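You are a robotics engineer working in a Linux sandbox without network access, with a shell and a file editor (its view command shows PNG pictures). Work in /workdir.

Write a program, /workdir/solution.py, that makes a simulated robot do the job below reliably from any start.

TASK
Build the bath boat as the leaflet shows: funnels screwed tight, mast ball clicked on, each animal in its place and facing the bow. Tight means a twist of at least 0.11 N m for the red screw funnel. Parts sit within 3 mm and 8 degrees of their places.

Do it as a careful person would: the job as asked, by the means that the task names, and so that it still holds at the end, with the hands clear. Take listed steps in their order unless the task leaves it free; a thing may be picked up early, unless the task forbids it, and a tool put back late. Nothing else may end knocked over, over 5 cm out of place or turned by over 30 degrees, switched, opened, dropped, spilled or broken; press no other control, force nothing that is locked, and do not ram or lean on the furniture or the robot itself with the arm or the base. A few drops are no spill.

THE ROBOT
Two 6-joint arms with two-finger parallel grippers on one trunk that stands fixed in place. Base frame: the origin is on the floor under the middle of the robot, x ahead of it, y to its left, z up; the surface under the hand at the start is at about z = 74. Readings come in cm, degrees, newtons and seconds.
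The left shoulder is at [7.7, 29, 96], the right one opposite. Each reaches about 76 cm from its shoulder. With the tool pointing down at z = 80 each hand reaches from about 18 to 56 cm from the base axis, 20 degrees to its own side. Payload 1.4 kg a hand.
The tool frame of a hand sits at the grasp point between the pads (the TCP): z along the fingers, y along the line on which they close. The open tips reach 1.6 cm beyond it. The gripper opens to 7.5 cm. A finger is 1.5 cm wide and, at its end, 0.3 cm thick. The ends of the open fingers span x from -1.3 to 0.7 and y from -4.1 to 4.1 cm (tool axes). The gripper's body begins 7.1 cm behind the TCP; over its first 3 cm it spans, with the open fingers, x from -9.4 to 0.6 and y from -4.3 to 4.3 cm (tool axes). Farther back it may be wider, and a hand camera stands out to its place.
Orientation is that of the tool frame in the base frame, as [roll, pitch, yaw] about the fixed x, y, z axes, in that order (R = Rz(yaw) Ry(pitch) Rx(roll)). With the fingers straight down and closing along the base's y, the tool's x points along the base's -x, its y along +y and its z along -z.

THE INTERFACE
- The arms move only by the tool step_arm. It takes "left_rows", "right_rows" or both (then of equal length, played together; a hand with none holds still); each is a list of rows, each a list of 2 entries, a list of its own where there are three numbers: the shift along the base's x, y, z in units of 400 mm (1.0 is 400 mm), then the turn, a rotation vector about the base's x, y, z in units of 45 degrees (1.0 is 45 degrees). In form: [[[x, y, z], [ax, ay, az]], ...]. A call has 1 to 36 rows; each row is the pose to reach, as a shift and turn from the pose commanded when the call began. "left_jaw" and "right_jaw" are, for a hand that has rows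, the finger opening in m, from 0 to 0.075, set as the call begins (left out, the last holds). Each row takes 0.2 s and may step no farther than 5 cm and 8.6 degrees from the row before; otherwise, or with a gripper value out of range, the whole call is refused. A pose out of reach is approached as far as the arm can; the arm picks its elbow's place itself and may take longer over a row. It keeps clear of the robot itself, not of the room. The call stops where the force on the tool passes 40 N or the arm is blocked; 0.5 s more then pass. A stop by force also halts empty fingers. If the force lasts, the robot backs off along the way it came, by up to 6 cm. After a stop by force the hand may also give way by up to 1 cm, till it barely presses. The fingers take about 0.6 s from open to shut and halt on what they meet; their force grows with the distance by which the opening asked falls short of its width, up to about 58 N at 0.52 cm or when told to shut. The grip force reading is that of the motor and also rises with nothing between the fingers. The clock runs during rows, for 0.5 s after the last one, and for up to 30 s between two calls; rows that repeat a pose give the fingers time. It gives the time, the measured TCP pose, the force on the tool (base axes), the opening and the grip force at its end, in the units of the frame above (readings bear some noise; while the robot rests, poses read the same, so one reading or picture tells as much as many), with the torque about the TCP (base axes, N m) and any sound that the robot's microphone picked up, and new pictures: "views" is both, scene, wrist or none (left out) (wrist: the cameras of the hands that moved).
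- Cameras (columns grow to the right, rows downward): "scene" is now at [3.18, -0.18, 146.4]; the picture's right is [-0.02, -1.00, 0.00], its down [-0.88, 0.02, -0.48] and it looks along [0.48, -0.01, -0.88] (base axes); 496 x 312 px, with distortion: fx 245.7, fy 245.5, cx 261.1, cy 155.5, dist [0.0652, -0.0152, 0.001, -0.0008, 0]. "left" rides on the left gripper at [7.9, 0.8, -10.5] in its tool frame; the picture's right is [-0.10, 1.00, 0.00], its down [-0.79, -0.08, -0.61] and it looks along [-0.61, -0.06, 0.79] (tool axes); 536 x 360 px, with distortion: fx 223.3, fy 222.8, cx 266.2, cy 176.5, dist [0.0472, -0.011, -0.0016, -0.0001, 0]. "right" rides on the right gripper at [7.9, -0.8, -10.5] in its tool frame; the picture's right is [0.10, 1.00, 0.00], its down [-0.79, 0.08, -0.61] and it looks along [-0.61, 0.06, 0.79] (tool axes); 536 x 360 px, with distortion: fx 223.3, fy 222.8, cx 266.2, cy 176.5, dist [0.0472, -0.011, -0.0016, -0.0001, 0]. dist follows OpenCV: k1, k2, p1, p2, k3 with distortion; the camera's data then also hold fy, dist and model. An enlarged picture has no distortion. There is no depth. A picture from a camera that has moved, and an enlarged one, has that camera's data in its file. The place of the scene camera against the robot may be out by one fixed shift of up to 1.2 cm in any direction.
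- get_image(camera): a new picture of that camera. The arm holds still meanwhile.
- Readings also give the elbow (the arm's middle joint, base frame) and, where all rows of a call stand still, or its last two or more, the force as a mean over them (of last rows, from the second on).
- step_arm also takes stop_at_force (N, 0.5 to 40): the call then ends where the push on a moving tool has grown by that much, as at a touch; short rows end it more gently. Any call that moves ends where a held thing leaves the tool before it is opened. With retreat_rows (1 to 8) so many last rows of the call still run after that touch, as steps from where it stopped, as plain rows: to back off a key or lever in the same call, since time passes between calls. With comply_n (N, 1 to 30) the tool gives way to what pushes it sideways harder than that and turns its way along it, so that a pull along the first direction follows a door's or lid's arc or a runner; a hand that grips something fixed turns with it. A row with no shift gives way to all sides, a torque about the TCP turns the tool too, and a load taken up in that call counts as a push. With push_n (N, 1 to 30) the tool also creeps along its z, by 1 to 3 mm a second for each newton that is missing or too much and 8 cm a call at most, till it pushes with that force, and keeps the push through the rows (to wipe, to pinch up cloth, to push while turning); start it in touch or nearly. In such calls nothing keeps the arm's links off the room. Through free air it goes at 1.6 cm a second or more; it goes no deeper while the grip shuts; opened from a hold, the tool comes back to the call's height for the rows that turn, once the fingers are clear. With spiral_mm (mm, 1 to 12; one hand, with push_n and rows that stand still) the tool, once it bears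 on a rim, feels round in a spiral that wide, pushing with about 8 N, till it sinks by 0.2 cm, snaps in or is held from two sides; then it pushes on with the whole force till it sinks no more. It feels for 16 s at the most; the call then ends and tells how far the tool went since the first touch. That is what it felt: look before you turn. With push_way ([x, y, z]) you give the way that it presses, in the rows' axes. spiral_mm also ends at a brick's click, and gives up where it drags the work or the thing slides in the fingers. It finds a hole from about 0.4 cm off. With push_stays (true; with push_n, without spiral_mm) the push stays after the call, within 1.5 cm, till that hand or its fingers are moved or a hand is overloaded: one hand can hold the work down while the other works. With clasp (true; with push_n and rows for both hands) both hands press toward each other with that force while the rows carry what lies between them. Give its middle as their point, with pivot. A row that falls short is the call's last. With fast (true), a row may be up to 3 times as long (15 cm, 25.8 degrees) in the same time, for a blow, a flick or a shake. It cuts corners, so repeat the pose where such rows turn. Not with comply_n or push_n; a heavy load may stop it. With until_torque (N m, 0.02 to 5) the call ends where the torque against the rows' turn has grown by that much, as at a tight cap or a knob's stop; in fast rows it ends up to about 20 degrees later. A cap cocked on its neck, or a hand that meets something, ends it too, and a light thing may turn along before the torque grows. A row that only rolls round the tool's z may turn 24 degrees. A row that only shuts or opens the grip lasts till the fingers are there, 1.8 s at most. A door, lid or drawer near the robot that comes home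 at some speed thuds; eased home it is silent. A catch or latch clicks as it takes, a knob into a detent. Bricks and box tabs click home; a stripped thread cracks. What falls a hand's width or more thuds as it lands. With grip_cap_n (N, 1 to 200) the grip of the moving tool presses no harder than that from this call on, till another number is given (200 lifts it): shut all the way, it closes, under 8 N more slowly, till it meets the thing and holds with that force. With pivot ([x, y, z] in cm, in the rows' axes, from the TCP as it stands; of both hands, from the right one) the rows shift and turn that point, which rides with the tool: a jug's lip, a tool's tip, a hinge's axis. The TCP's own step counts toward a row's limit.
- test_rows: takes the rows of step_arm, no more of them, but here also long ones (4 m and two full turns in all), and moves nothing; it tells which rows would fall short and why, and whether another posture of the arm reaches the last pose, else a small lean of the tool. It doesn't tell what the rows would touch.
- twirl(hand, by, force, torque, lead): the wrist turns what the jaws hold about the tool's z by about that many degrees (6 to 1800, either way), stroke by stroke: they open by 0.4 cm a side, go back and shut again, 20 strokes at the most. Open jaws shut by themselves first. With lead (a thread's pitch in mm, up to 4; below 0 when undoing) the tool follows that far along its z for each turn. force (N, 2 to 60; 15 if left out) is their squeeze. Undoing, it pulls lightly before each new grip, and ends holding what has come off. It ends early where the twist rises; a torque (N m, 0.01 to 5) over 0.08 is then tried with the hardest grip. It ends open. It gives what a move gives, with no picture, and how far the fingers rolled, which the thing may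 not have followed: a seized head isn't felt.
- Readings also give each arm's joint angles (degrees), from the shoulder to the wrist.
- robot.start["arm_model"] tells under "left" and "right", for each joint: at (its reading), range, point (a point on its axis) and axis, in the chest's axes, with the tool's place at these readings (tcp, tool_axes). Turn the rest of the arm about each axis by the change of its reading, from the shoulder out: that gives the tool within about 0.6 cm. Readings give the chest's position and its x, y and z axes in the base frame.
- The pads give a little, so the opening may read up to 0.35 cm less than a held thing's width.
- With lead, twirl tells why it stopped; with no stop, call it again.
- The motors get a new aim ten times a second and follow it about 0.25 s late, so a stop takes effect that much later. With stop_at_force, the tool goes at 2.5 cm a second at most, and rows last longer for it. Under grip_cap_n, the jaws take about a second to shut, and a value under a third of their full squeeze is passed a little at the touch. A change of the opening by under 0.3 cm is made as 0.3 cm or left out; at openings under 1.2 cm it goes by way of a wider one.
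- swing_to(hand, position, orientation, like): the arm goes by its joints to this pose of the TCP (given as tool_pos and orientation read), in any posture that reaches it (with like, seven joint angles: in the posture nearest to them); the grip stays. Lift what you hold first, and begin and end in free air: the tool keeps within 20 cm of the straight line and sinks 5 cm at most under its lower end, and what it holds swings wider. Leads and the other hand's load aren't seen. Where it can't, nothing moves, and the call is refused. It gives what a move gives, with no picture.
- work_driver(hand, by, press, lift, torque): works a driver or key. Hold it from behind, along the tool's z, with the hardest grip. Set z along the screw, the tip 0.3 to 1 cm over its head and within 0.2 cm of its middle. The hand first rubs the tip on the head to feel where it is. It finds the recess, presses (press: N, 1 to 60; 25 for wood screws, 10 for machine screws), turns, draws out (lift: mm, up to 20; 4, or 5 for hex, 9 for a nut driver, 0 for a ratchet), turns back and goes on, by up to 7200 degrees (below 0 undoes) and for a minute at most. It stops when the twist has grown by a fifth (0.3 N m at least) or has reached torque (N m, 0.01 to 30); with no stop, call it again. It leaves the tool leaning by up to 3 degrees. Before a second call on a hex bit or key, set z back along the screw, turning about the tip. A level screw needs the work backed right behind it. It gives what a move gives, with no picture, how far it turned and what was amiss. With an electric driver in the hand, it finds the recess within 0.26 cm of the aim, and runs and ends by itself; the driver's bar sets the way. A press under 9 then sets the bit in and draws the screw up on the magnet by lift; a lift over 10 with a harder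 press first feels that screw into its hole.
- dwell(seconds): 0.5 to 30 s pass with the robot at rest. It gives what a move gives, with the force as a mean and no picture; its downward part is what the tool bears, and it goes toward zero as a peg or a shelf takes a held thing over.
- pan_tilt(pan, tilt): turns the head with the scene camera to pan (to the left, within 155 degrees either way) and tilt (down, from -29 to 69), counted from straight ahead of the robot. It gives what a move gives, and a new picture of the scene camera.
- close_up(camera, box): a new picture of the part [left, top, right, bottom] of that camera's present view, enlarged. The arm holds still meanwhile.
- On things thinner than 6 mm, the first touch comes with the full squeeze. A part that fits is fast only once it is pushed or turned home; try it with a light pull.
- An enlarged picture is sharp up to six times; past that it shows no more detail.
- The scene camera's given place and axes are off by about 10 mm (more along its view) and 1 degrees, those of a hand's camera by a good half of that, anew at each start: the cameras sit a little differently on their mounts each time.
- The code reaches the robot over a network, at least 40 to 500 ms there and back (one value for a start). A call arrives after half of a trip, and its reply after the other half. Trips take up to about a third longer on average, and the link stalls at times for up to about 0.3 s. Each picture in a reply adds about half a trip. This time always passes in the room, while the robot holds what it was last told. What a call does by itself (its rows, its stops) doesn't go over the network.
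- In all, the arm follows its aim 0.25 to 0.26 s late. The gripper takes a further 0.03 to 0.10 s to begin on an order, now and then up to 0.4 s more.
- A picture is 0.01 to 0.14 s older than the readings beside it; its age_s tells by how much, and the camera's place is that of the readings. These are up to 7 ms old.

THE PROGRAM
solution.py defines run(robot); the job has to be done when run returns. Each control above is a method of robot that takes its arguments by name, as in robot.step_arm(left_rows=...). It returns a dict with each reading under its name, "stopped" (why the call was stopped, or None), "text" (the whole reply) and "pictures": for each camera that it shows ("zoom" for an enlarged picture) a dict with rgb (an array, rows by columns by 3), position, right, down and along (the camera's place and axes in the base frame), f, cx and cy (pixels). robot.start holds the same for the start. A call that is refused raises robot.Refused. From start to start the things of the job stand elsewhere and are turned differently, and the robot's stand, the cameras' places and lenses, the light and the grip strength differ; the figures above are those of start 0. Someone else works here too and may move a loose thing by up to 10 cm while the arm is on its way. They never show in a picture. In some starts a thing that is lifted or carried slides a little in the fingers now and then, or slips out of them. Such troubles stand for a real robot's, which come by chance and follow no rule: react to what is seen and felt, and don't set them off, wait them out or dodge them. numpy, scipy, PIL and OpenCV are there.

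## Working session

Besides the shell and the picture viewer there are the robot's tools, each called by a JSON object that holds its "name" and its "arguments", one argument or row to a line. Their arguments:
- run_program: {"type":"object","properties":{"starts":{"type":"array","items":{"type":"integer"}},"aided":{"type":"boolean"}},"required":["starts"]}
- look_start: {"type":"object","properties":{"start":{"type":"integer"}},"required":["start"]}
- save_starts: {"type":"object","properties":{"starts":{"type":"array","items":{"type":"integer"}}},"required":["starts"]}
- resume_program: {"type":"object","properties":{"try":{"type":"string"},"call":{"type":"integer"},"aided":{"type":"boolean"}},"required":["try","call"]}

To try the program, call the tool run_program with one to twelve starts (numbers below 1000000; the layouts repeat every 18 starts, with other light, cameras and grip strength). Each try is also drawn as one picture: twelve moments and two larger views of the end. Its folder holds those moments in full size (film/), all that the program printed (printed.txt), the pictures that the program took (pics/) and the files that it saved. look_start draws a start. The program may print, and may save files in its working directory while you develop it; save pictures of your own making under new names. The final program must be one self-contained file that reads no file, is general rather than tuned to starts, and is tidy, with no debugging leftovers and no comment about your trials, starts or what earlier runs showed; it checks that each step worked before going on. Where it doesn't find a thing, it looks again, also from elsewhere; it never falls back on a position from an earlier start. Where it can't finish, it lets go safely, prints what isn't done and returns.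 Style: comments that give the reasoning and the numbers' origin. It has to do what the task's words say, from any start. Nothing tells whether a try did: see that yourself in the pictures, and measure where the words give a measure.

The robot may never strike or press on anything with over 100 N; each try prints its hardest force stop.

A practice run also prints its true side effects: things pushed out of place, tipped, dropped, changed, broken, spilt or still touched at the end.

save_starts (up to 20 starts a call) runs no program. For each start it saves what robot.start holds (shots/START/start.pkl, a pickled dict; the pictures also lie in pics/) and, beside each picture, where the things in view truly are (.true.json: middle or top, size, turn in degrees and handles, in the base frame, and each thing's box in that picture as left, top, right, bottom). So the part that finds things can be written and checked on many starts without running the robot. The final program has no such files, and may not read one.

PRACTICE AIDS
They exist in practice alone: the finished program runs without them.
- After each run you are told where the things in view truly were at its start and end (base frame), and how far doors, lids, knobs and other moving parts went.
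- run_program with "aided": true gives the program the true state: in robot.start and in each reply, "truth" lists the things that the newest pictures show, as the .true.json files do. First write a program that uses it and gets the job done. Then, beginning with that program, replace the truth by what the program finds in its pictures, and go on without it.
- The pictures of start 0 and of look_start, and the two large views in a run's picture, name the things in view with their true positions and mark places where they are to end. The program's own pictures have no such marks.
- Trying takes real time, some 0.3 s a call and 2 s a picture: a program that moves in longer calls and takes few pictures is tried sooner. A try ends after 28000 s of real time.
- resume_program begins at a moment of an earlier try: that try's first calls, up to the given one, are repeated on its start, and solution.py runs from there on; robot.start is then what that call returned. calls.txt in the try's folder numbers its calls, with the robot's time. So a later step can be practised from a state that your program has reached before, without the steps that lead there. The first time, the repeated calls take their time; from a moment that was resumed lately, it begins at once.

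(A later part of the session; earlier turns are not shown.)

```bash
cd /workdir; cat src/42_eyes.py src/50_room.py
```

```text
class Eye:
    """One of the three cameras; frame is where it truly is."""

    def __init__(self, robot, name, frame, data):
        self.robot, self.name, self.frame = robot, name, frame
        self.balance = colour_balance(data['rgb'])
        self.lens = Picture(data, frame, self.balance)
        self.k1, self.k2 = data['dist'][:2] if data.get('dist') is not None else (0, 0)

    def whole(self):
        return Picture(self.robot.get_image(camera=self.name)['pictures'][self.name], self.frame, self.balance)

    def zoom(self, points, margin=0.5):
        """An enlarged picture of the points and of margin (cm) around them."""
        lens = self.lens
        X = apply(inverse(self.frame.T), points)
        ideal = np.clip(lens.pixels(X) - lens.centre, -1.5 * lens.f, 1.5 * lens.f)
        r2 = np.sum(ideal ** 2, 1, keepdims=True) / lens.f ** 2
        pixels = np.clip(lens.centre + ideal * (1 + self.k1 * r2 + self.k2 * r2 ** 2), 0, lens.size)
        pad = margin * lens.f / max(np.median(X[:, 2]), 5)
        low, high = pixels.min(0) - pad, pixels.max(0) + pad
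        size = lens.size * np.clip(((high - low) / lens.size).max(), 1 / 6, 1)   # sharp up to six times
        corner = np.clip((low + high - size) / 2, 0, lens.size - size)
        box = [round(float(v), 1) for v in (*corner, *(corner + size))]
        return Picture(self.robot.close_up(camera=self.name, box=box)['pictures']['zoom'], self.frame, self.balance)


class Part(Frame):
    """A part of the boat. known: its place has been seen. done: it sits on the boat."""

    def __init__(self, name, kind):
        super().__init__(np.eye(4), shape=kind.shape)
        self.name, self.kind, self.known, self.done = name, kind, False, False
        self.home = None   # its seat on its support

    def attach(self, parent):
        self.local, self.parent = self.T if parent is None else inverse(parent.T) @ self.T, parent

    def points(self):
        return apply(self.T, self.kind.points)


def on_table(shift, turn):
    """The doubt of something that stands flat on the table."""
    return spread((shift, shift, 0.01), (0.05, 0.05, turn))


def colour_share(picture, thing, others):
    """How much of what should be seen of the thing has its colours and stands out from the ground."""
    outline = picture.project(apply(thing.T, thing.shape.vertices))
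    axes = np.linspace(np.maximum(outline.min(0) - 4, 0), np.minimum(outline.max(0) + 4, picture.size - 1), 28).T
    grid = np.stack(np.meshgrid(*axes), -1).reshape(-1, 2)
    index, depth, paint, owner = cast(picture, [thing] + [other for other in others if other is not thing], grid)
    paints = nearest_paint(len(grid), index, depth, np.where(owner == 0, paint, PAINT['any']))
    ground = paints == PAINT['table']
    seen = ~ground & (paints != PAINT['any'])
    if seen.sum() < 8:
        return 0.0
    features = colour_features(picture.colours(grid[None])[0])
    match = paint_match(features[seen], paints[seen])
    if ground.sum() > 8:
        match *= np.clip(np.linalg.norm(features[seen] - np.median(features[ground], 0), axis=1) / 0.15, 0, 1)
    return float(match.mean())


def recognise(picture, part, others, radius, turn=180):
    """Seeks a part that stands on the table, within radius (cm) and turn (degrees) of where it
    is thought to be. Leaves it at the best place and gives that place's merit, 0 to 1."""
    kind = part.kind
    step = 5 if kind.radius > 10 else 10 if kind.radius > 2.7 else 20
    half = min(turn, kind.symmetry / 2)
    yaws = [0] if kind.symmetry == ROUND else np.arange(-half, half + 1, step)
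    best = (0.0, part.local)
    tried = []
    for score, T in seek(picture, part, others, radius, yaws, max(0.12, kind.radius / 35)):
        if len(tried) == 3 or tried and score < 0.75 * tried[0][0]:
            break
        if all(abs(wrapped(yaw_of(T) - yaw, kind.symmetry)) > 2 * step for _, yaw in tried):
            tried.append((score, yaw_of(T)))
            part.local, reach = T, max(0.25, kind.radius / 18)
            fit = Fit({part: on_table(1, 0.01 if kind.symmetry == ROUND else 10)}, [([picture], [part], others)],
                      (reach, reach / 2.5), 90)
            support, count = fit.support(part)
            merit = support * min(1, count / 30) * math.sqrt(colour_share(picture, part, others))
            best = max(best, (merit, part.local), key=lambda entry: entry[0])
    part.local = best[1]
    return best[0]


class Plan:
    """The table from straight above, put together from pictures; rows run along x."""

    CELL, NEAR, FAR, SIDE = 0.25, 16, 88, 64

    def __init__(self, pictures):
        self.picture = pictures[0]
        x, y = np.meshgrid(np.arange(self.NEAR, self.FAR, self.CELL), np.arange(-self.SIDE, self.SIDE, self.CELL),
                           indexing='ij')
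        self.points = np.stack([x, y, np.full(x.shape, TABLE + 1)], -1)
        self.rgb, self.seen = np.zeros(x.shape + (3,), np.float32), np.zeros(x.shape, bool)
        for picture in pictures:
            pixels = picture.project(self.points)
            inside = ((pixels > 1) & (pixels < picture.size - 2)).all(-1)
            self.rgb[inside] = picture.colours(pixels)[inside]
            self.seen |= inside
        self.table = np.median(self.rgb[self.seen], 0)
        self.features = colour_features(self.rgb)
        change = self.features - colour_features(self.table)
        self.lightness, self.chroma = change[..., 0], np.hypot(change[..., 1], change[..., 2])

    def disc(self, radius):
        return cv2.getStructuringElement(cv2.MORPH_ELLIPSE, (2 * int(radius / self.CELL) + 1,) * 2)

    def cover(self, things):
        """The cells that these things hide, or that no picture shows."""
        mask = np.zeros(self.seen.shape, np.uint8)
        for thing in things:
            pixels = self.picture.project(apply(thing.T, thing.shape.vertices))
            cells = (self.picture.on_plane(pixels, TABLE + 1)[:, 1::-1] - (-self.SIDE, self.NEAR)) / self.CELL
            cv2.fillConvexPoly(mask, cv2.convexHull(np.clip(cells, -5000, 5000).astype(np.int32)), 1)
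        return (cv2.dilate(mask, self.disc(0.5)) > 0) | ~self.seen

    def closed(self, mask, radius):
        return cv2.morphologyEx(mask.astype(np.uint8), cv2.MORPH_CLOSE, self.disc(radius))

    def foreign(self, things):
        """Cells that are plainly not table; darker ones may be shadows."""
        return self.closed(((self.lightness > 0.13) | (self.chroma > 0.08)) & ~self.cover(things), 1)

    def beyond(self, things):
        """The leaflet and the floor: foreign patches far wider than any loose part."""
        return cv2.morphologyEx(self.foreign(things), cv2.MORPH_OPEN, self.disc(7))

    def patches(self, mask, least):
        """Middles and inner radii of the patches whose inner radius is at least that (cm)."""
        depth = cv2.GaussianBlur(cv2.distanceTransform(mask, cv2.DIST_L2, 5) * self.CELL, (0, 0), 4 * least)
        peaks = np.argwhere((depth > least) & (depth == cv2.dilate(depth, self.disc(1))))
        found = []
        for cell in sorted(map(tuple, peaks), key=lambda cell: -depth[cell]):
            if all(length(self.points[cell] - point) > 1.3 * size + 1 for point, size in found):
                found.append((self.points[cell], depth[cell]))
        return found

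    def spots(self, things, kinds):
        """For each patch that none of the things explains, the kinds whose size and colours it has."""
        free = ~self.cover(things)
        coloured = (self.chroma > 0.11) & free
        if min(kind.radius for kind in kinds) > 10:
            searches = [(self.closed(coloured, 1.3), 2.5, kinds)]
        else:
            free &= self.beyond(things) == 0
            plain = np.where(free & ~coloured, self.lightness, 0)
            ground = cv2.medianBlur((plain * 200 + 128).clip(0, 255).astype(np.uint8), 55) / 200 - 0.64
            pale = free & ~coloured & (plain > ground + 0.075) & (ground < 0.08)
            searches = [(self.closed(coloured & free, 0.8), 0.33, [kind for kind in kinds if not kind.grey]),
                        (self.closed(pale, 0.8), 0.5, [kind for kind in kinds if kind.grey])]
        for mask, least, sought in searches:
            for spot, size in self.patches(mask, least):
                near = self.features[np.linalg.norm(self.points - spot, axis=-1) < max(size, 0.8)]
                yield spot, [kind for kind in sought if 0.3 * kind.girth < size < 1.6 * kind.girth + 0.4 and np.mean(
                    np.max([paint_match(near, paint) for paint in kind.paints], 0) > 0.4) > 0.3]

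    def walls(self, things):
        """The leaflet as a row of upright blocks, 30 cm high; floor beside the table is none."""
        mask = self.foreign(things) & cv2.dilate(self.beyond(things), self.disc(5))
        blocks = []
        for first in range(0, mask.shape[1], 12):
            rows = np.flatnonzero(mask[:, first:first + 12].sum(1) > 3)
            if len(rows) and self.points[rows[0], first, 0] > 45:
                x, y = self.points[rows[0], first, :2]
                blocks.append((x + 10, y + 1.5, 1, 0, TABLE + 30, 10.5, 1.5, 0))
        return np.array(blocks, np.float32).reshape(-1, 8)


def survey(eye, parts, scenery):
    """Finds the parts whose places aren't known, the two large ones first. Gives the plan."""
    plan = Plan([eye.zoom([(x, y, TABLE) for x in (Plan.NEAR, Plan.FAR) for y in (-2 * side, side * Plan.SIDE)])
                 for side in (1, -1)])
    for large in (True, False):
        wanted = [part for part in parts if not part.known and (part.kind.radius > 10) == large]
        others = scenery + [part for part in parts if part.known]
        candidates = []
        sample = {part.kind: part for part in wanted}
        for spot, kinds in plan.spots(others, list(sample)) if wanted else []:
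            picture = eye.zoom([spot], 22 if large else 11) if kinds else None
            for kind in kinds:
                part = sample[kind]
                at = picture.on_plane(picture.project(spot), TABLE + kind.bulk)
                part.parent, part.local = None, upright(at[0], at[1], TABLE)
                merit = recognise(picture, part, others, 1.5 + kind.radius / 3)
                candidates.append((merit, part.name, part.local))
        taken = []
        for merit, name, T in sorted(candidates, key=lambda candidate: -candidate[0]):
            part = next((part for part in wanted if part.name == name and not part.known), None)
            if part and merit > 0.4 and all(length(T[:3, 3] - other.T[:3, 3]) > other.kind.girth + 1 for other in taken):
                part.local, part.known = T, True
                taken.append(part)
        trace('survey', candidates, parts, plan)
    return plan
# --------------------------------------------------------------------------
# Keeping clear. The arm is a set of spheres. Everything else is a set of columns that rise
# from the table, so a pose that is clear can also be left straight upward.
# A column is a row of x, y, cos and sin of its yaw, top, half length, half width, corner radius.
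# --------------------------------------------------------------------------

# The robot's own crossbar and the feet of its arms.
ROBOT_COLUMNS = np.array([(4, 0, 1, 0, 92, 9.5, 38, 0), (6, 30, 1, 0, 103, 5.5, 5.5, 5.5),
                          (6, -30, 1, 0, 103, 5.5, 5.5, 5.5)], np.float32)


def hand_spheres():
    """Rows of x, y, z, radius and finger (1, -1, or 0 for the rest), with the fingers shut.
    The body's and the camera's spheres are half a centimetre oversize."""
    rows = []
    for z, count in ((1.42, 2), (0.9, 3), (0.3, 3), (-0.5, 3), (-1.4, 4), (-2.5, 4), (-3.9, 4), (-5.6, 4)):
        back, front, inner, outer = [np.interp(z, FINGER[:, 0], column) for column in FINGER.T[1:]]
        thick = max((outer - inner) / 2, 0.16)
        for x, r in zip(np.linspace(front - thick, back + 0.2, count), np.linspace(thick, 0.2, count)):
            rows += [(x, side * (inner + r), z, r, side) for side in (1, -1)]
    rows += [(x, y, -8.7, 2.0, 0) for x in (-7.9, -5.5, -3.2, -0.9) for y in (-3.2, -1.1, 1.1, 3.2)]
    rows += [(-4.4, 0, z, r, 0) for z, r in ((-13, 3.9), (-18, 4.5), (-24, 5))]
    rows += [(x, 0, z, 1.5, 0) for x, z in ((1, -12.7), (3.3, -12.2), (5.6, -11.7))]
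    rows += [(8.3, y, -12, 1.8, 0) for y in (0.9, -0.9)] + [(7.6, 0, -10.6, 1, 0)]
    return np.array(rows, np.float32)


HAND = hand_spheres()


def part_columns(part):
    T = part.T
    if lean_of(T) > 15:
        points = part.points()
        middle = (points.min(0) + points.max(0)) / 2
        r = np.linalg.norm(points[:, :2] - middle[:2], axis=1).max()
        return np.array([(middle[0], middle[1], 1, 0, points[:, 2].max(), r, r, r)], np.float32)
    blocks = part.kind.blocks
    tops = apply(T, blocks[:, [0, 1, 3]])
    return np.column_stack([tops[:, :2], np.tile(unit(T[:2, 0]), (len(blocks), 1)), tops[:, 2],
                            blocks[:, 4:]]).astype(np.float32)


def hand_middles(T, opening):
    """The middles of the hand's spheres at many poses: poses x spheres x 3."""
    local = HAND[:, :3] + np.zeros((len(T), 1, 3))
    local[..., 1] += np.reshape(opening, (-1, 1)) * HAND[:, 4] / 2
    return local @ T[:, :3, :3].transpose(0, 2, 1) + T[:, None, :3, 3]


def arm_spheres(arm, q, opening, load=None):
    """Middles and radii of the hand, the forearm and a held part, at many postures."""
    true = q + arm.errors[:6]
    T, joints = arm.footing() @ arm.linkage.forward(true), apply(arm.footing(), arm.linkage.joints(true))
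    forearm = joints[:, 2:3] + np.array([0.25, 0.5, 0.75])[:, None] * (joints[:, 1:2] - joints[:, 2:3])
    middles, radii = [hand_middles(T, opening), forearm], [HAND[:, 3], [5, 5, 5]]
    if load is not None:
        middles.append(apply(load.local, load.kind.points) @ T[:, :3, :3].transpose(0, 2, 1) + T[:, None, :3, 3])
        radii.append(np.full(len(load.kind.points), 0.1))
    return np.concatenate(middles, 1).astype(np.float32), np.concatenate(radii).astype(np.float32)


def arm_columns(arm):
    """The other arm as an obstacle."""
    middles, radii = arm_spheres(arm, arm.q[None], arm.opening)
    large = radii > 1.4
    r = radii[large] + 1
    columns = np.column_stack([middles[0, large, :2], r * 0 + 1, r * 0, middles[0, large, 2] + r, r, r, r])
    return np.vstack([columns, (*arm.hand.T[:2, 3], 1, 0, arm.hand.T[2, 3] + 3, 4, 4, 4)]).astype(np.float32)


def clearance(middles, radii, columns, horizon=3.0):
    """For each posture the least distance (cm) to a column, up to the horizon."""
    least = np.full(len(middles), horizon, np.float32)
    low, high = (middles - radii[:, None]).min(0), (middles + radii[:, None]).max(0)
    for x, y, c, s, top, long, wide, corner in columns:
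        extent = math.hypot(long, wide) + horizon
        near = np.flatnonzero((low[:, 0] < x + extent) & (high[:, 0] > x - extent) & (low[:, 1] < y + extent)
                              & (high[:, 1] > y - extent) & (low[:, 2] < top + horizon))
        if len(near):
            dx, dy, dz = (middles[:, near] - np.float32([x, y, top])).transpose(2, 0, 1)
            u, v = np.abs(c * dx + s * dy) - (long - corner), np.abs(c * dy - s * dx) - (wide - corner)
            side = np.hypot(np.maximum(u, 0), np.maximum(v, 0)) + np.minimum(np.maximum(u, v), 0) - corner
            d = np.hypot(np.maximum(side, 0), np.maximum(dz, 0)) + np.minimum(np.maximum(side, dz), 0)
            least = np.minimum(least, (d - radii[near]).min(1))
    return least


def over_table(middles, radii):
    return (middles[..., 2] - radii).min(1) - TABLE


def lifted(arm, q, rise):
    """The posture that much higher; at the edge of the reach it draws in as it rises."""
    linkage = arm.linkage
    poses = np.tile(raised(linkage.forward(q), rise), (100, 1, 1))
    poses[:, :3, 3] -= np.outer(np.arange(100) * 0.15, turns(2, q[0])[:, 0])
    options = linkage.backward(poses)
    bent = options[:, 2] > min(q[2] - 1e-3, math.radians(18))
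    return np.clip(options[bent.argmax() if bent.any() else -1], np.minimum(linkage.LOW, q), np.maximum(linkage.HIGH, q))


def route(arm, goal, columns, wanted=2.5):
    """Corners of a way to the goal: up, across by the joints, and down. The lowest way that
    keeps the wanted distance (cm) is taken."""

    def room(a, b, n):
        middles, radii = arm_spheres(arm, np.linspace(a, b, n), arm.opening, arm.held)
        return np.minimum(clearance(middles, radii, columns, wanted + 1), over_table(middles, radii))

    def climbs(q):
        """Postures above an end; on the way up nothing may come nearer than it is there."""
        found, least = [(0, q)], min(room(q, q, 1)[0], wanted / 2) - 0.35
        for rise in (2, 4, 7, 10, 13, 16, 20, 24):
            top = lifted(arm, q, rise)
            if room(found[-1][1], top, 4).min() < least:
                break
            found.append((rise, top))
        return found

    ups, downs = climbs(arm.target), climbs(goal)
    best = (-np.inf, None)
    for i, k in sorted(np.ndindex(len(ups), len(downs)), key=lambda pair: ups[pair[0]][0] + downs[pair[1]][0]):
        spare = room(ups[i][1], downs[k][1], 36).min()
        if spare > best[0] + 0.1:
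            best = spare, [top for _, top in ups[1:i + 1] + downs[k::-1]]
        if spare >= wanted:
            break
    if best[0] < 0.4:
        raise Trouble(f'the {arm.side} arm has no clear way')
    return best[1]
```

```bash
cd /workdir; cat src/55_bench.py src/60_planner.py
```

```text
# --------------------------------------------------------------------------
# The workplace: arms, cameras and parts, and how they are measured against each other
# --------------------------------------------------------------------------

PLAY = np.radians([0.12, 0.08, 0.08, 0.12, 0.15, 0.15])   # of each joint, left over after calibration


class Bench:
    def __init__(self, robot):
        self.robot = robot
        self.arms = [Arm(robot, 'left'), Arm(robot, 'right')]
        for arm in self.arms:
            arm.eye = Eye(robot, arm.side, arm.camera, robot.start['pictures'][arm.side])
        self.kinds = all_kinds()
        self.parts = [Part(name, self.kinds[name]) for name in list(self.kinds) + ['funnel', 'buoy']]
        self.hull, self.deck = self.parts[:2]
        self.walls = np.zeros((0, 8), np.float32)
        self.head = self.plan = self.first_seen = None
        self.front = None   # the table reaches at least this near, since parts stood there

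    def other(self, arm):
        return self.arms[arm is self.arms[0]]

    def arm_things(self):
        return [thing for arm in self.arms for thing in [arm.hand, arm.forearm] + arm.fingers]

    def scenery(self):
        return self.arm_things() + [part for part in self.parts if part.known]

    def columns(self, arm, without=(), other_arm=True):
        """Everything that is in this arm's way."""
        parts = [part for part in self.parts if part.known and part is not arm.held and part not in without]
        return np.vstack([ROBOT_COLUMNS, self.walls] + [part_columns(part) for part in parts]
                         + ([arm_columns(self.other(arm))] if other_arm else []))

    def go(self, arm, q, wanted=2.5):
        if np.abs(q - arm.target).max() > 1e-3:
            arm.travel(route(arm, q, self.columns(arm), wanted), 2.2 if arm.held else 3.2)

    def park(self, arm):
        """Beside the table's near corner, where the arm hides nothing."""
        self.go(arm, arm.linkage.backward(hand_pose((22, 46 * arm.sign, 98), 45 * arm.sign, 15)))

    def hand_doubt(self, arm, scale=1.0):
        J = arm.jacobian(arm.q) * PLAY
        return scale ** 2 * (J @ J.T + spread(0.03, 0.05))

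    def survey(self):
        """Look over the table with the head's camera for all parts whose places aren't known."""
        self.plan = survey(self.head, self.parts, self.arm_things())

    # ---- calibration ----

    def set_up(self):
        """The hands are centimetres from where they are read, and the cameras sit askew. All of
        that is measured first, with the deck and the hull as landmarks."""
        for arm in self.arms:
            self.park(arm)
        data = self.robot.pan_tilt(pan=0, tilt=55)['pictures']['scene']
        self.head = Eye(self.robot, 'scene', Frame(camera_pose(data)), data)
        self.survey()
        if not (self.hull.known and self.deck.known):
            raise Trouble("the hull or the deck isn't to be seen")
        self.walls = self.plan.walls(self.scenery())
        self.first_seen = [self.deck.local, self.hull.local]
        sightings = []
        for arm in self.arms:
            for number, q in enumerate(self.viewpoints(arm)):
                self.go(arm, q, 4)
                arm.stroke(arm.modelled(q))
                if number == 0:
                    self.find_mount(arm)
                sightings += self.sight_landmarks(arm, first=not any(s[0] is arm for s in sightings))
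                self.adjust(sightings)
            self.park(arm)
        if min(sum(s[0] is arm for s in sightings) for arm in self.arms) < 3:
            raise Trouble("a hand's camera didn't recognise the deck")
        self.align_head()
        self.front = min(part.points()[:, 0].min() for part in self.parts if part.known and not part.kind.grey)

    def viewpoints(self, arm, count=7):
        """Postures, as unlike as may be, with the deck or the hull in the part of the picture
        that the fingers leave free."""
        random = np.random.default_rng(0)
        columns = self.columns(arm)
        found = []
        for number in range(1500):
            landmark = self.deck if number % 3 else self.hull
            camera = hand_pose((0, 0, 0), arm.sign * random.uniform(-140, 50), random.uniform(-5, 45)) \
                @ pose(R=about('x', random.uniform(-15, 15))) @ arm.nominal_mount
            sight = camera[:3, :3] @ unit(np.array([0, -0.27, 1]))
            camera[:3, 3] = apply(landmark.T, landmark.kind.middle) - sight * random.uniform(22, 30)
            q = arm.linkage.backward(camera @ inverse(arm.nominal_mount))
            if arm.linkage.margin(q) > 6 and q[2] > 0.45 and sight[2] < -0.7:
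                found.append((q, landmark is self.deck))
        q = np.array([entry[0] for entry in found])
        middles, radii = arm_spheres(arm, q, 7.5)
        clear = (clearance(middles, radii, columns, 6) > 5) & (over_table(middles, radii) > 9)
        of_deck = np.array([entry[1] for entry in found])[clear]
        q = q[clear]
        weights = np.array([2, 2, 1.5, 0.7, 0.7, 0.5])
        chosen = [q[of_deck][np.argmin(np.abs(q[of_deck] - np.median(q[of_deck], 0)) @ weights)]]
        while len(chosen) < count:
            chosen.append(q[np.argmax(np.min([np.linalg.norm((q - c) * weights, axis=1) for c in chosen], 0))])
        return chosen[:1] + sorted(chosen[1:], key=lambda posture: posture[5])

    def find_mount(self, arm):
        """Where the camera sits on the hand, from the outlines of the hand's own fingers."""
        views = []
        for opening in (2.0, 7.5):
            arm.set_jaws(opening, 5)
            fingers = [Frame(finger.local, shape=finger.shape) for finger in arm.fingers]
            views.append((arm.eye.whole(), arm.eye.zoom([apply(arm.hand.T, (-1, y, 0)) for y in (-5, 5)]), fingers))
        body = Frame(np.eye(4), shape=arm.hand.shape)
        mount = Frame(arm.nominal_mount)
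        for whole, close, _ in views:
            whole.frame = close.frame = mount
        best = None
        for start in (0, -0.6, 0.6):   # along the fingers the fit has false minima
            mount.local = shifted(arm.nominal_mount, (0, 0, start))
            Fit({mount: spread(0.6, 0.01)}, [(view[:1], view[2], [body]) for view in views], (1.3, 1, 0.7, 0.45, 0.3))
            fit = Fit({mount: spread(0.3, 0.3)}, [(view[:2], view[2], [body]) for view in views], (0.2, 0.1, 0.05))
            support = np.mean([fit.support(finger)[0] for view in views for finger in view[2]])
            trace('mount', arm, fit, mount, support)
            if best is None or support > best[0]:
                best = support, mount.local
        arm.camera.local = best[1]

    def sight_landmarks(self, arm, first):
        """The deck's and the hull's poses in the hand's axes, with their doubts."""
        picture, scenery, landmarks = arm.eye.whole(), self.scenery(), [self.deck, self.hull]
        if first:
            truth = self.deck.local
            results = seek(picture, self.deck, scenery, 6, range(-12, 13, 3), 0.25)
            if not results:
                return []
            arm.hand.local = truth @ inverse(results[0][1]) @ arm.hand.local
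            Fit({arm.hand: spread(1, 4)}, [([picture], landmarks[:1], scenery)], (2.6, 1.8, 1.1, 0.7))
        else:
            Fit({arm.hand: self.hand_doubt(arm, 4)}, [([picture], landmarks, scenery)], (1.6, 0.9))
        seen = []
        for landmark in landmarks:
            probe, others = Frame(landmark.T, shape=landmark.shape), [it for it in scenery if it is not landmark]
            fit = Fit({probe: spread(1, 3)}, [([picture], [probe], others)], (0.9, 0.45, 0.2), 400)
            support, count = fit.support(probe)
            trace('landmark', arm, fit, landmark, support, count)
            if support > 0.55 and count > 120:
                seen.append((landmark, inverse(arm.hand.T) @ probe.T, fit.doubt(probe) * 2 + spread(0.01, 0.03)))
        return [(arm, arm.q, seen)] if seen else []

    def adjust(self, sightings):
        """Least squares for both arms' errors and the places of the two landmarks."""
        landmarks, flat, m = [self.deck, self.hull], [0, 1, 5], len(Arm.ERROR_SPREAD)
        prior = np.concatenate([Arm.ERROR_SPREAD] * 2 + [(1.2, 1.2, 0.015)] * 2)
        for _ in range(4):
            now = np.concatenate([arm.errors - Arm.USUAL_ERRORS for arm in self.arms]
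                                 + [difference(a.local, b)[flat] for a, b in zip(landmarks, self.first_seen)])
            H, g, misses = np.diag(prior ** -2.0), -now / prior ** 2, []
            for arm, q, seen in sightings:
                hand, n = arm.modelled(q), 6 * len(seen)
                r, J, C = np.zeros(n), np.zeros((n, len(prior))), np.zeros((n, n))
                columns = m * self.arms.index(arm) + np.arange(m)
                for k, (landmark, relative, doubt) in enumerate(seen):
                    rows, T = slice(6 * k, 6 * k + 6), hand @ relative
                    r[rows], C[rows, rows] = difference(landmark.T, T), doubt
                    J[rows, columns] = arm.error_jacobian(q, T[:3, 3])
                    J[rows, 2 * m + 3 * landmarks.index(landmark) + np.arange(3)] = -np.eye(6)[:, flat]
                play = J[:, columns[:6]] * PLAY
                W = np.linalg.inv(C + play @ play.T)
                misses.append(r @ W @ r / n)
                W /= 1 + misses[-1] / 4   # a bad sighting counts less
                H, g = H + J.T @ W @ J, g + J.T @ W @ r
            step = np.linalg.solve(H, g)
            for arm, change in zip(self.arms, step[:2 * m].reshape(2, m)):
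                arm.errors = arm.errors + change
            for landmark, change in zip(landmarks, step[2 * m:].reshape(2, 3)):
                landmark.local = nudged(landmark.local, np.eye(6)[:, flat] @ change)
        for arm in self.arms:
            arm.update_frames()
        trace('adjust', self, misses)

    def align_head(self):
        """Fit the head's camera to the landmarks, and put the other parts where it then sees them."""
        camera, landmarks = self.head.frame, [self.deck, self.hull]
        loose = [part for part in self.parts if part.known and part not in landmarks]
        pixels = [self.head.lens.project(part.T[:3, 3]) for part in loose]
        before = camera.local
        camera.local = self.deck.local @ inverse(self.first_seen[0]) @ camera.local
        picture = self.head.zoom(np.vstack([part.points() for part in landmarks]), 2)
        fit = Fit({camera: spread(1, 1)}, [([picture], landmarks, self.scenery())], (1.4, 0.7, 0.3, 0.2), 500)
        for part, pixel in zip(loose, pixels):
            part.local = pose(self.head.lens.on_plane(pixel, TABLE), part.local[:3, :3])
        self.walls[:, :2] += (self.deck.local - self.first_seen[0])[:2, 3]
        trace('head', self, fit, before)
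# --------------------------------------------------------------------------
# Choosing the arm and the grip
# --------------------------------------------------------------------------

SPARE = 0.7     # room (cm) beside each finger on the way to a part
RELEASE = 0.45  # and when it is let go


class Seat:
    """Where a part goes: a pose on its support (None: the table), and the height over that
    pose at which it first meets what it goes into or over, with its point (in its own axes) that does. It is let go when it has fall (cm) still to go."""

    def __init__(self, support, local, entry=0.0, point=(0, 0, 0), fall=0.0):
        self.support, self.local, self.entry, self.fall = support, local, entry, fall
        self.point = np.array(point, float)

    @property
    def T(self):
        return self.local if self.support is None else self.support.T @ self.local


def drop_bad_grips(kind):
    """Keeps the grips in which the open hand touches neither the table nor the part itself.
    A hand that is only a little too low is raised."""
    lowest = (hand_middles(kind.grips, kind.widths)[..., 2] - HAND[:, 3]).min(1)
    for poses in (kind.approaches, kind.grips):
        poses[:, 2, 3] += np.clip(0.08 - lowest, 0, None)
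    middles = hand_middles(kind.approaches, kind.widths + 2 * RELEASE)
    good = (clearance(middles, HAND[:, 3], part_columns(Part('', kind))) > 0) & (lowest > -0.2)
    for name in ('approaches', 'grips', 'widths', 'costs'):
        setattr(kind, name, getattr(kind, name)[good])


def posture_costs(arm, poses, openings, columns, rise):
    """What speaks against each hand pose (inf: it can't be taken). The hand must also get
    to rise (cm) above it."""
    q, above = arm.postures(poses), poses.copy()
    above[..., 2, 3] += rise
    above = arm.postures(above)
    margin = np.minimum(arm.linkage.margin(q), arm.linkage.margin(above))
    costs, good = np.full(margin.shape, np.inf), margin > 0
    if good.any():
        room = clearance(*arm_spheres(arm, q[good], np.broadcast_to(openings, good.shape)[good]), columns, 1.5)
        # A nearly straight elbow is imprecise, and so is a wrist bent far to the side.
        costs[good] = (np.where(room < 0.12, np.inf, 2.5 * (1.5 - room) ** 2) + np.maximum(0, 1 - margin[good] / 8)
                       + np.maximum(0, 35 - np.degrees(above[good, 2])) / 8 + q[good, 4] ** 2
                       + 0.1 * q[good, 5] ** 2)
    return costs


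class Planner(Bench):
    def __init__(self, robot):
        super().__init__(robot)
        for kind in self.kinds.values():
            drop_bad_grips(kind)

    def free_arms(self):
        return [arm for arm in self.arms if arm.held is None]

    def holder(self, part):
        return next((arm for arm in self.arms if arm.held is part), None)

    def obstacles(self, arm, part):
        """The other arm counts only while it holds something else; otherwise it can make way."""
        return self.columns(arm, [part], self.other(arm).held not in (None, part))

    def pick_costs(self, arm, part, T):
        """A table of costs: the turns that leave the part as it is, by its grips."""
        kind = part.kind
        return kind.costs + posture_costs(arm, T @ kind.turns[:, None] @ kind.approaches,
                                          np.minimum(kind.widths + 2 * SPARE, 7.5), self.obstacles(arm, part), 0)

    def place_costs(self, arm, part, seat, anew=False):
        """The same for letting go. A part that is held has just the one grip, unless it is taken anew."""
        kind = part.kind
        grips, widths = kind.grips, kind.widths
        if part is arm.held and not anew:
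            grips, widths = inverse(part.local)[None], arm.opening + 0.2
        return posture_costs(arm, raised(seat.T, seat.fall) @ kind.turns[:, None] @ grips,
                             np.minimum(widths + 2 * RELEASE, 7.5), self.obstacles(arm, part), seat.entry + 1 - seat.fall)

    def best_grip(self, part, seat, arms):
        """Cost, arm, and the numbers of the turn and of the grip that suit both ends."""
        options = []
        for arm in arms:
            costs = self.pick_costs(arm, part, part.T) + (self.place_costs(arm, part, seat).min(0) if seat else 0)
            options.append((costs.min(), arm, *np.unravel_index(costs.argmin(), costs.shape)))
        return min(options, key=lambda option: option[0])

    def free_places(self, part, xs, ys, yaws, without=()):
        """Poses on the table where the part could stand, and its distances from the others."""
        poses = np.array([upright(x, y, TABLE, yaw) for x in xs for y in ys for yaw in yaws])
        points = part.kind.points[part.kind.points[:, 2] < 6]
        points = (points @ poses[:, :3, :3].transpose(0, 2, 1) + poses[:, None, :3, 3]).astype(np.float32)
        columns = self.columns(self.arms[0], [part, *without], False)
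        room = clearance(points, np.zeros(points.shape[1], np.float32), columns, 5)
        overhang = np.maximum(self.front - points[:, :, 0].min(1), 0)
        good = (room > 1) & (overhang <= part.kind.radius / 6)
        return poses[good], room[good]

    def stopover(self, part, seat):
        """Where to put a part down and take it anew if no one grip suits both ends, and the cost."""
        kind, holder = part.kind, self.holder(part)
        yaws = [0] if kind.symmetry == ROUND else range(0, kind.symmetry, 15)
        poses, room = self.free_places(part, np.arange(self.front, 57, 2.5), np.arange(-42, 43, 3.0), yaws)
        arms = self.free_arms() + ([holder] if holder else [])
        first = {holder: 0} if holder else {arm: self.pick_costs(arm, part, part.T).min(0) for arm in arms}
        last = {arm: self.place_costs(arm, part, seat, anew=True).min(0) for arm in arms}
        best, tried = (np.inf, None), 0
        for k in np.argsort(np.random.default_rng(0).uniform(0, 2, len(poses)) - room):
            stop = Seat(None, poses[k])
            cost = min((costs + self.place_costs(arm, part, stop)).min() for arm, costs in first.items())
            cost += 0.1 * (5 - room[k]) ** 2
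            if cost < best[0]:
                cost += min((costs + self.pick_costs(arm, part, stop.T)).min() for arm, costs in last.items())
                best = min(best, (cost, stop), key=lambda option: option[0])
            tried += 1
            if tried > 60 and best[0] < 4 + tried / 30 or tried > 600:
                break
        return best

    def building_site(self):
        """Where the deck lay, or close by: broadside on, with the stern to the left, and near
        enough for the hands to come down straight on the mast's top and on the far socket."""
        x, y = self.first_seen[0][:2, 3]
        poses, room = self.free_places(self.hull, x + np.arange(-6, 12), y + np.arange(-12, 13, 1.5),
                                       (-102, -96, -90, -84, -78), [self.deck])
        if not len(poses):
            raise Trouble('there is no room to build the boat')
        costs = (0.3 * np.abs(poses[:, 0, 3] - 34) + 0.12 * np.abs(poses[:, 1, 3] + 3) + 2 * np.abs(poses[:, 0, 0])
                 + 0.35 * np.maximum(3.5 - room, 0) ** 2)
        return Seat(None, poses[costs.argmin()])

    def seat(self, part):
        hull, deck = self.hull, self.deck
        placed = {other.name: other for other in self.parts if other.done}
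        second = part.name in placed
        animal, _, piece = part.name.partition(' ')
        if piece == 'body':
            return Seat(deck, upright(*SOCKETS[animal], DECK_TOP - SOCKET_DEPTH), SOCKET_DEPTH)
        if piece == 'head':
            body = placed[animal + ' body']
            return Seat(body, pose((0, 0, body.kind.height - PEG)), PEG)
        if part.name == 'mast':
            return Seat(deck, pose((MAST_X, 0, DECK_TOP - SOCKET_DEPTH)), SOCKET_DEPTH)
        if part.name in ('buoy', 'pennant', 'ball'):
            z = {'buoy': 1.44 + 1.18 * second, 'pennant': 8.38, 'ball': 11.5}[part.name]
            return Seat(placed['mast'], pose((0, 0, z)), 12.7 - z)
        if part.name == 'ballast':
            return Seat(hull, pose((1.57, 0, 0.4)), 0.8)
        if part.name == 'wheel':
            return Seat(hull, pose((-16.8, 0, 1.06)), 1.72, (0, 0, 1.72), 0.8)
        x, z = {'deck': (0, 4.5), 'cabin': (-7.5, 4.5 + DECK_TOP), 'roof': (-7.5, 8.5 + DECK_TOP),
                'funnel': (POSTS[not second], 9.5 + DECK_TOP)}[part.name]
        return Seat(hull, pose((x, 0, z)), 12.3 - z, (-7.5 if part is deck else 0, 0, 0))
```

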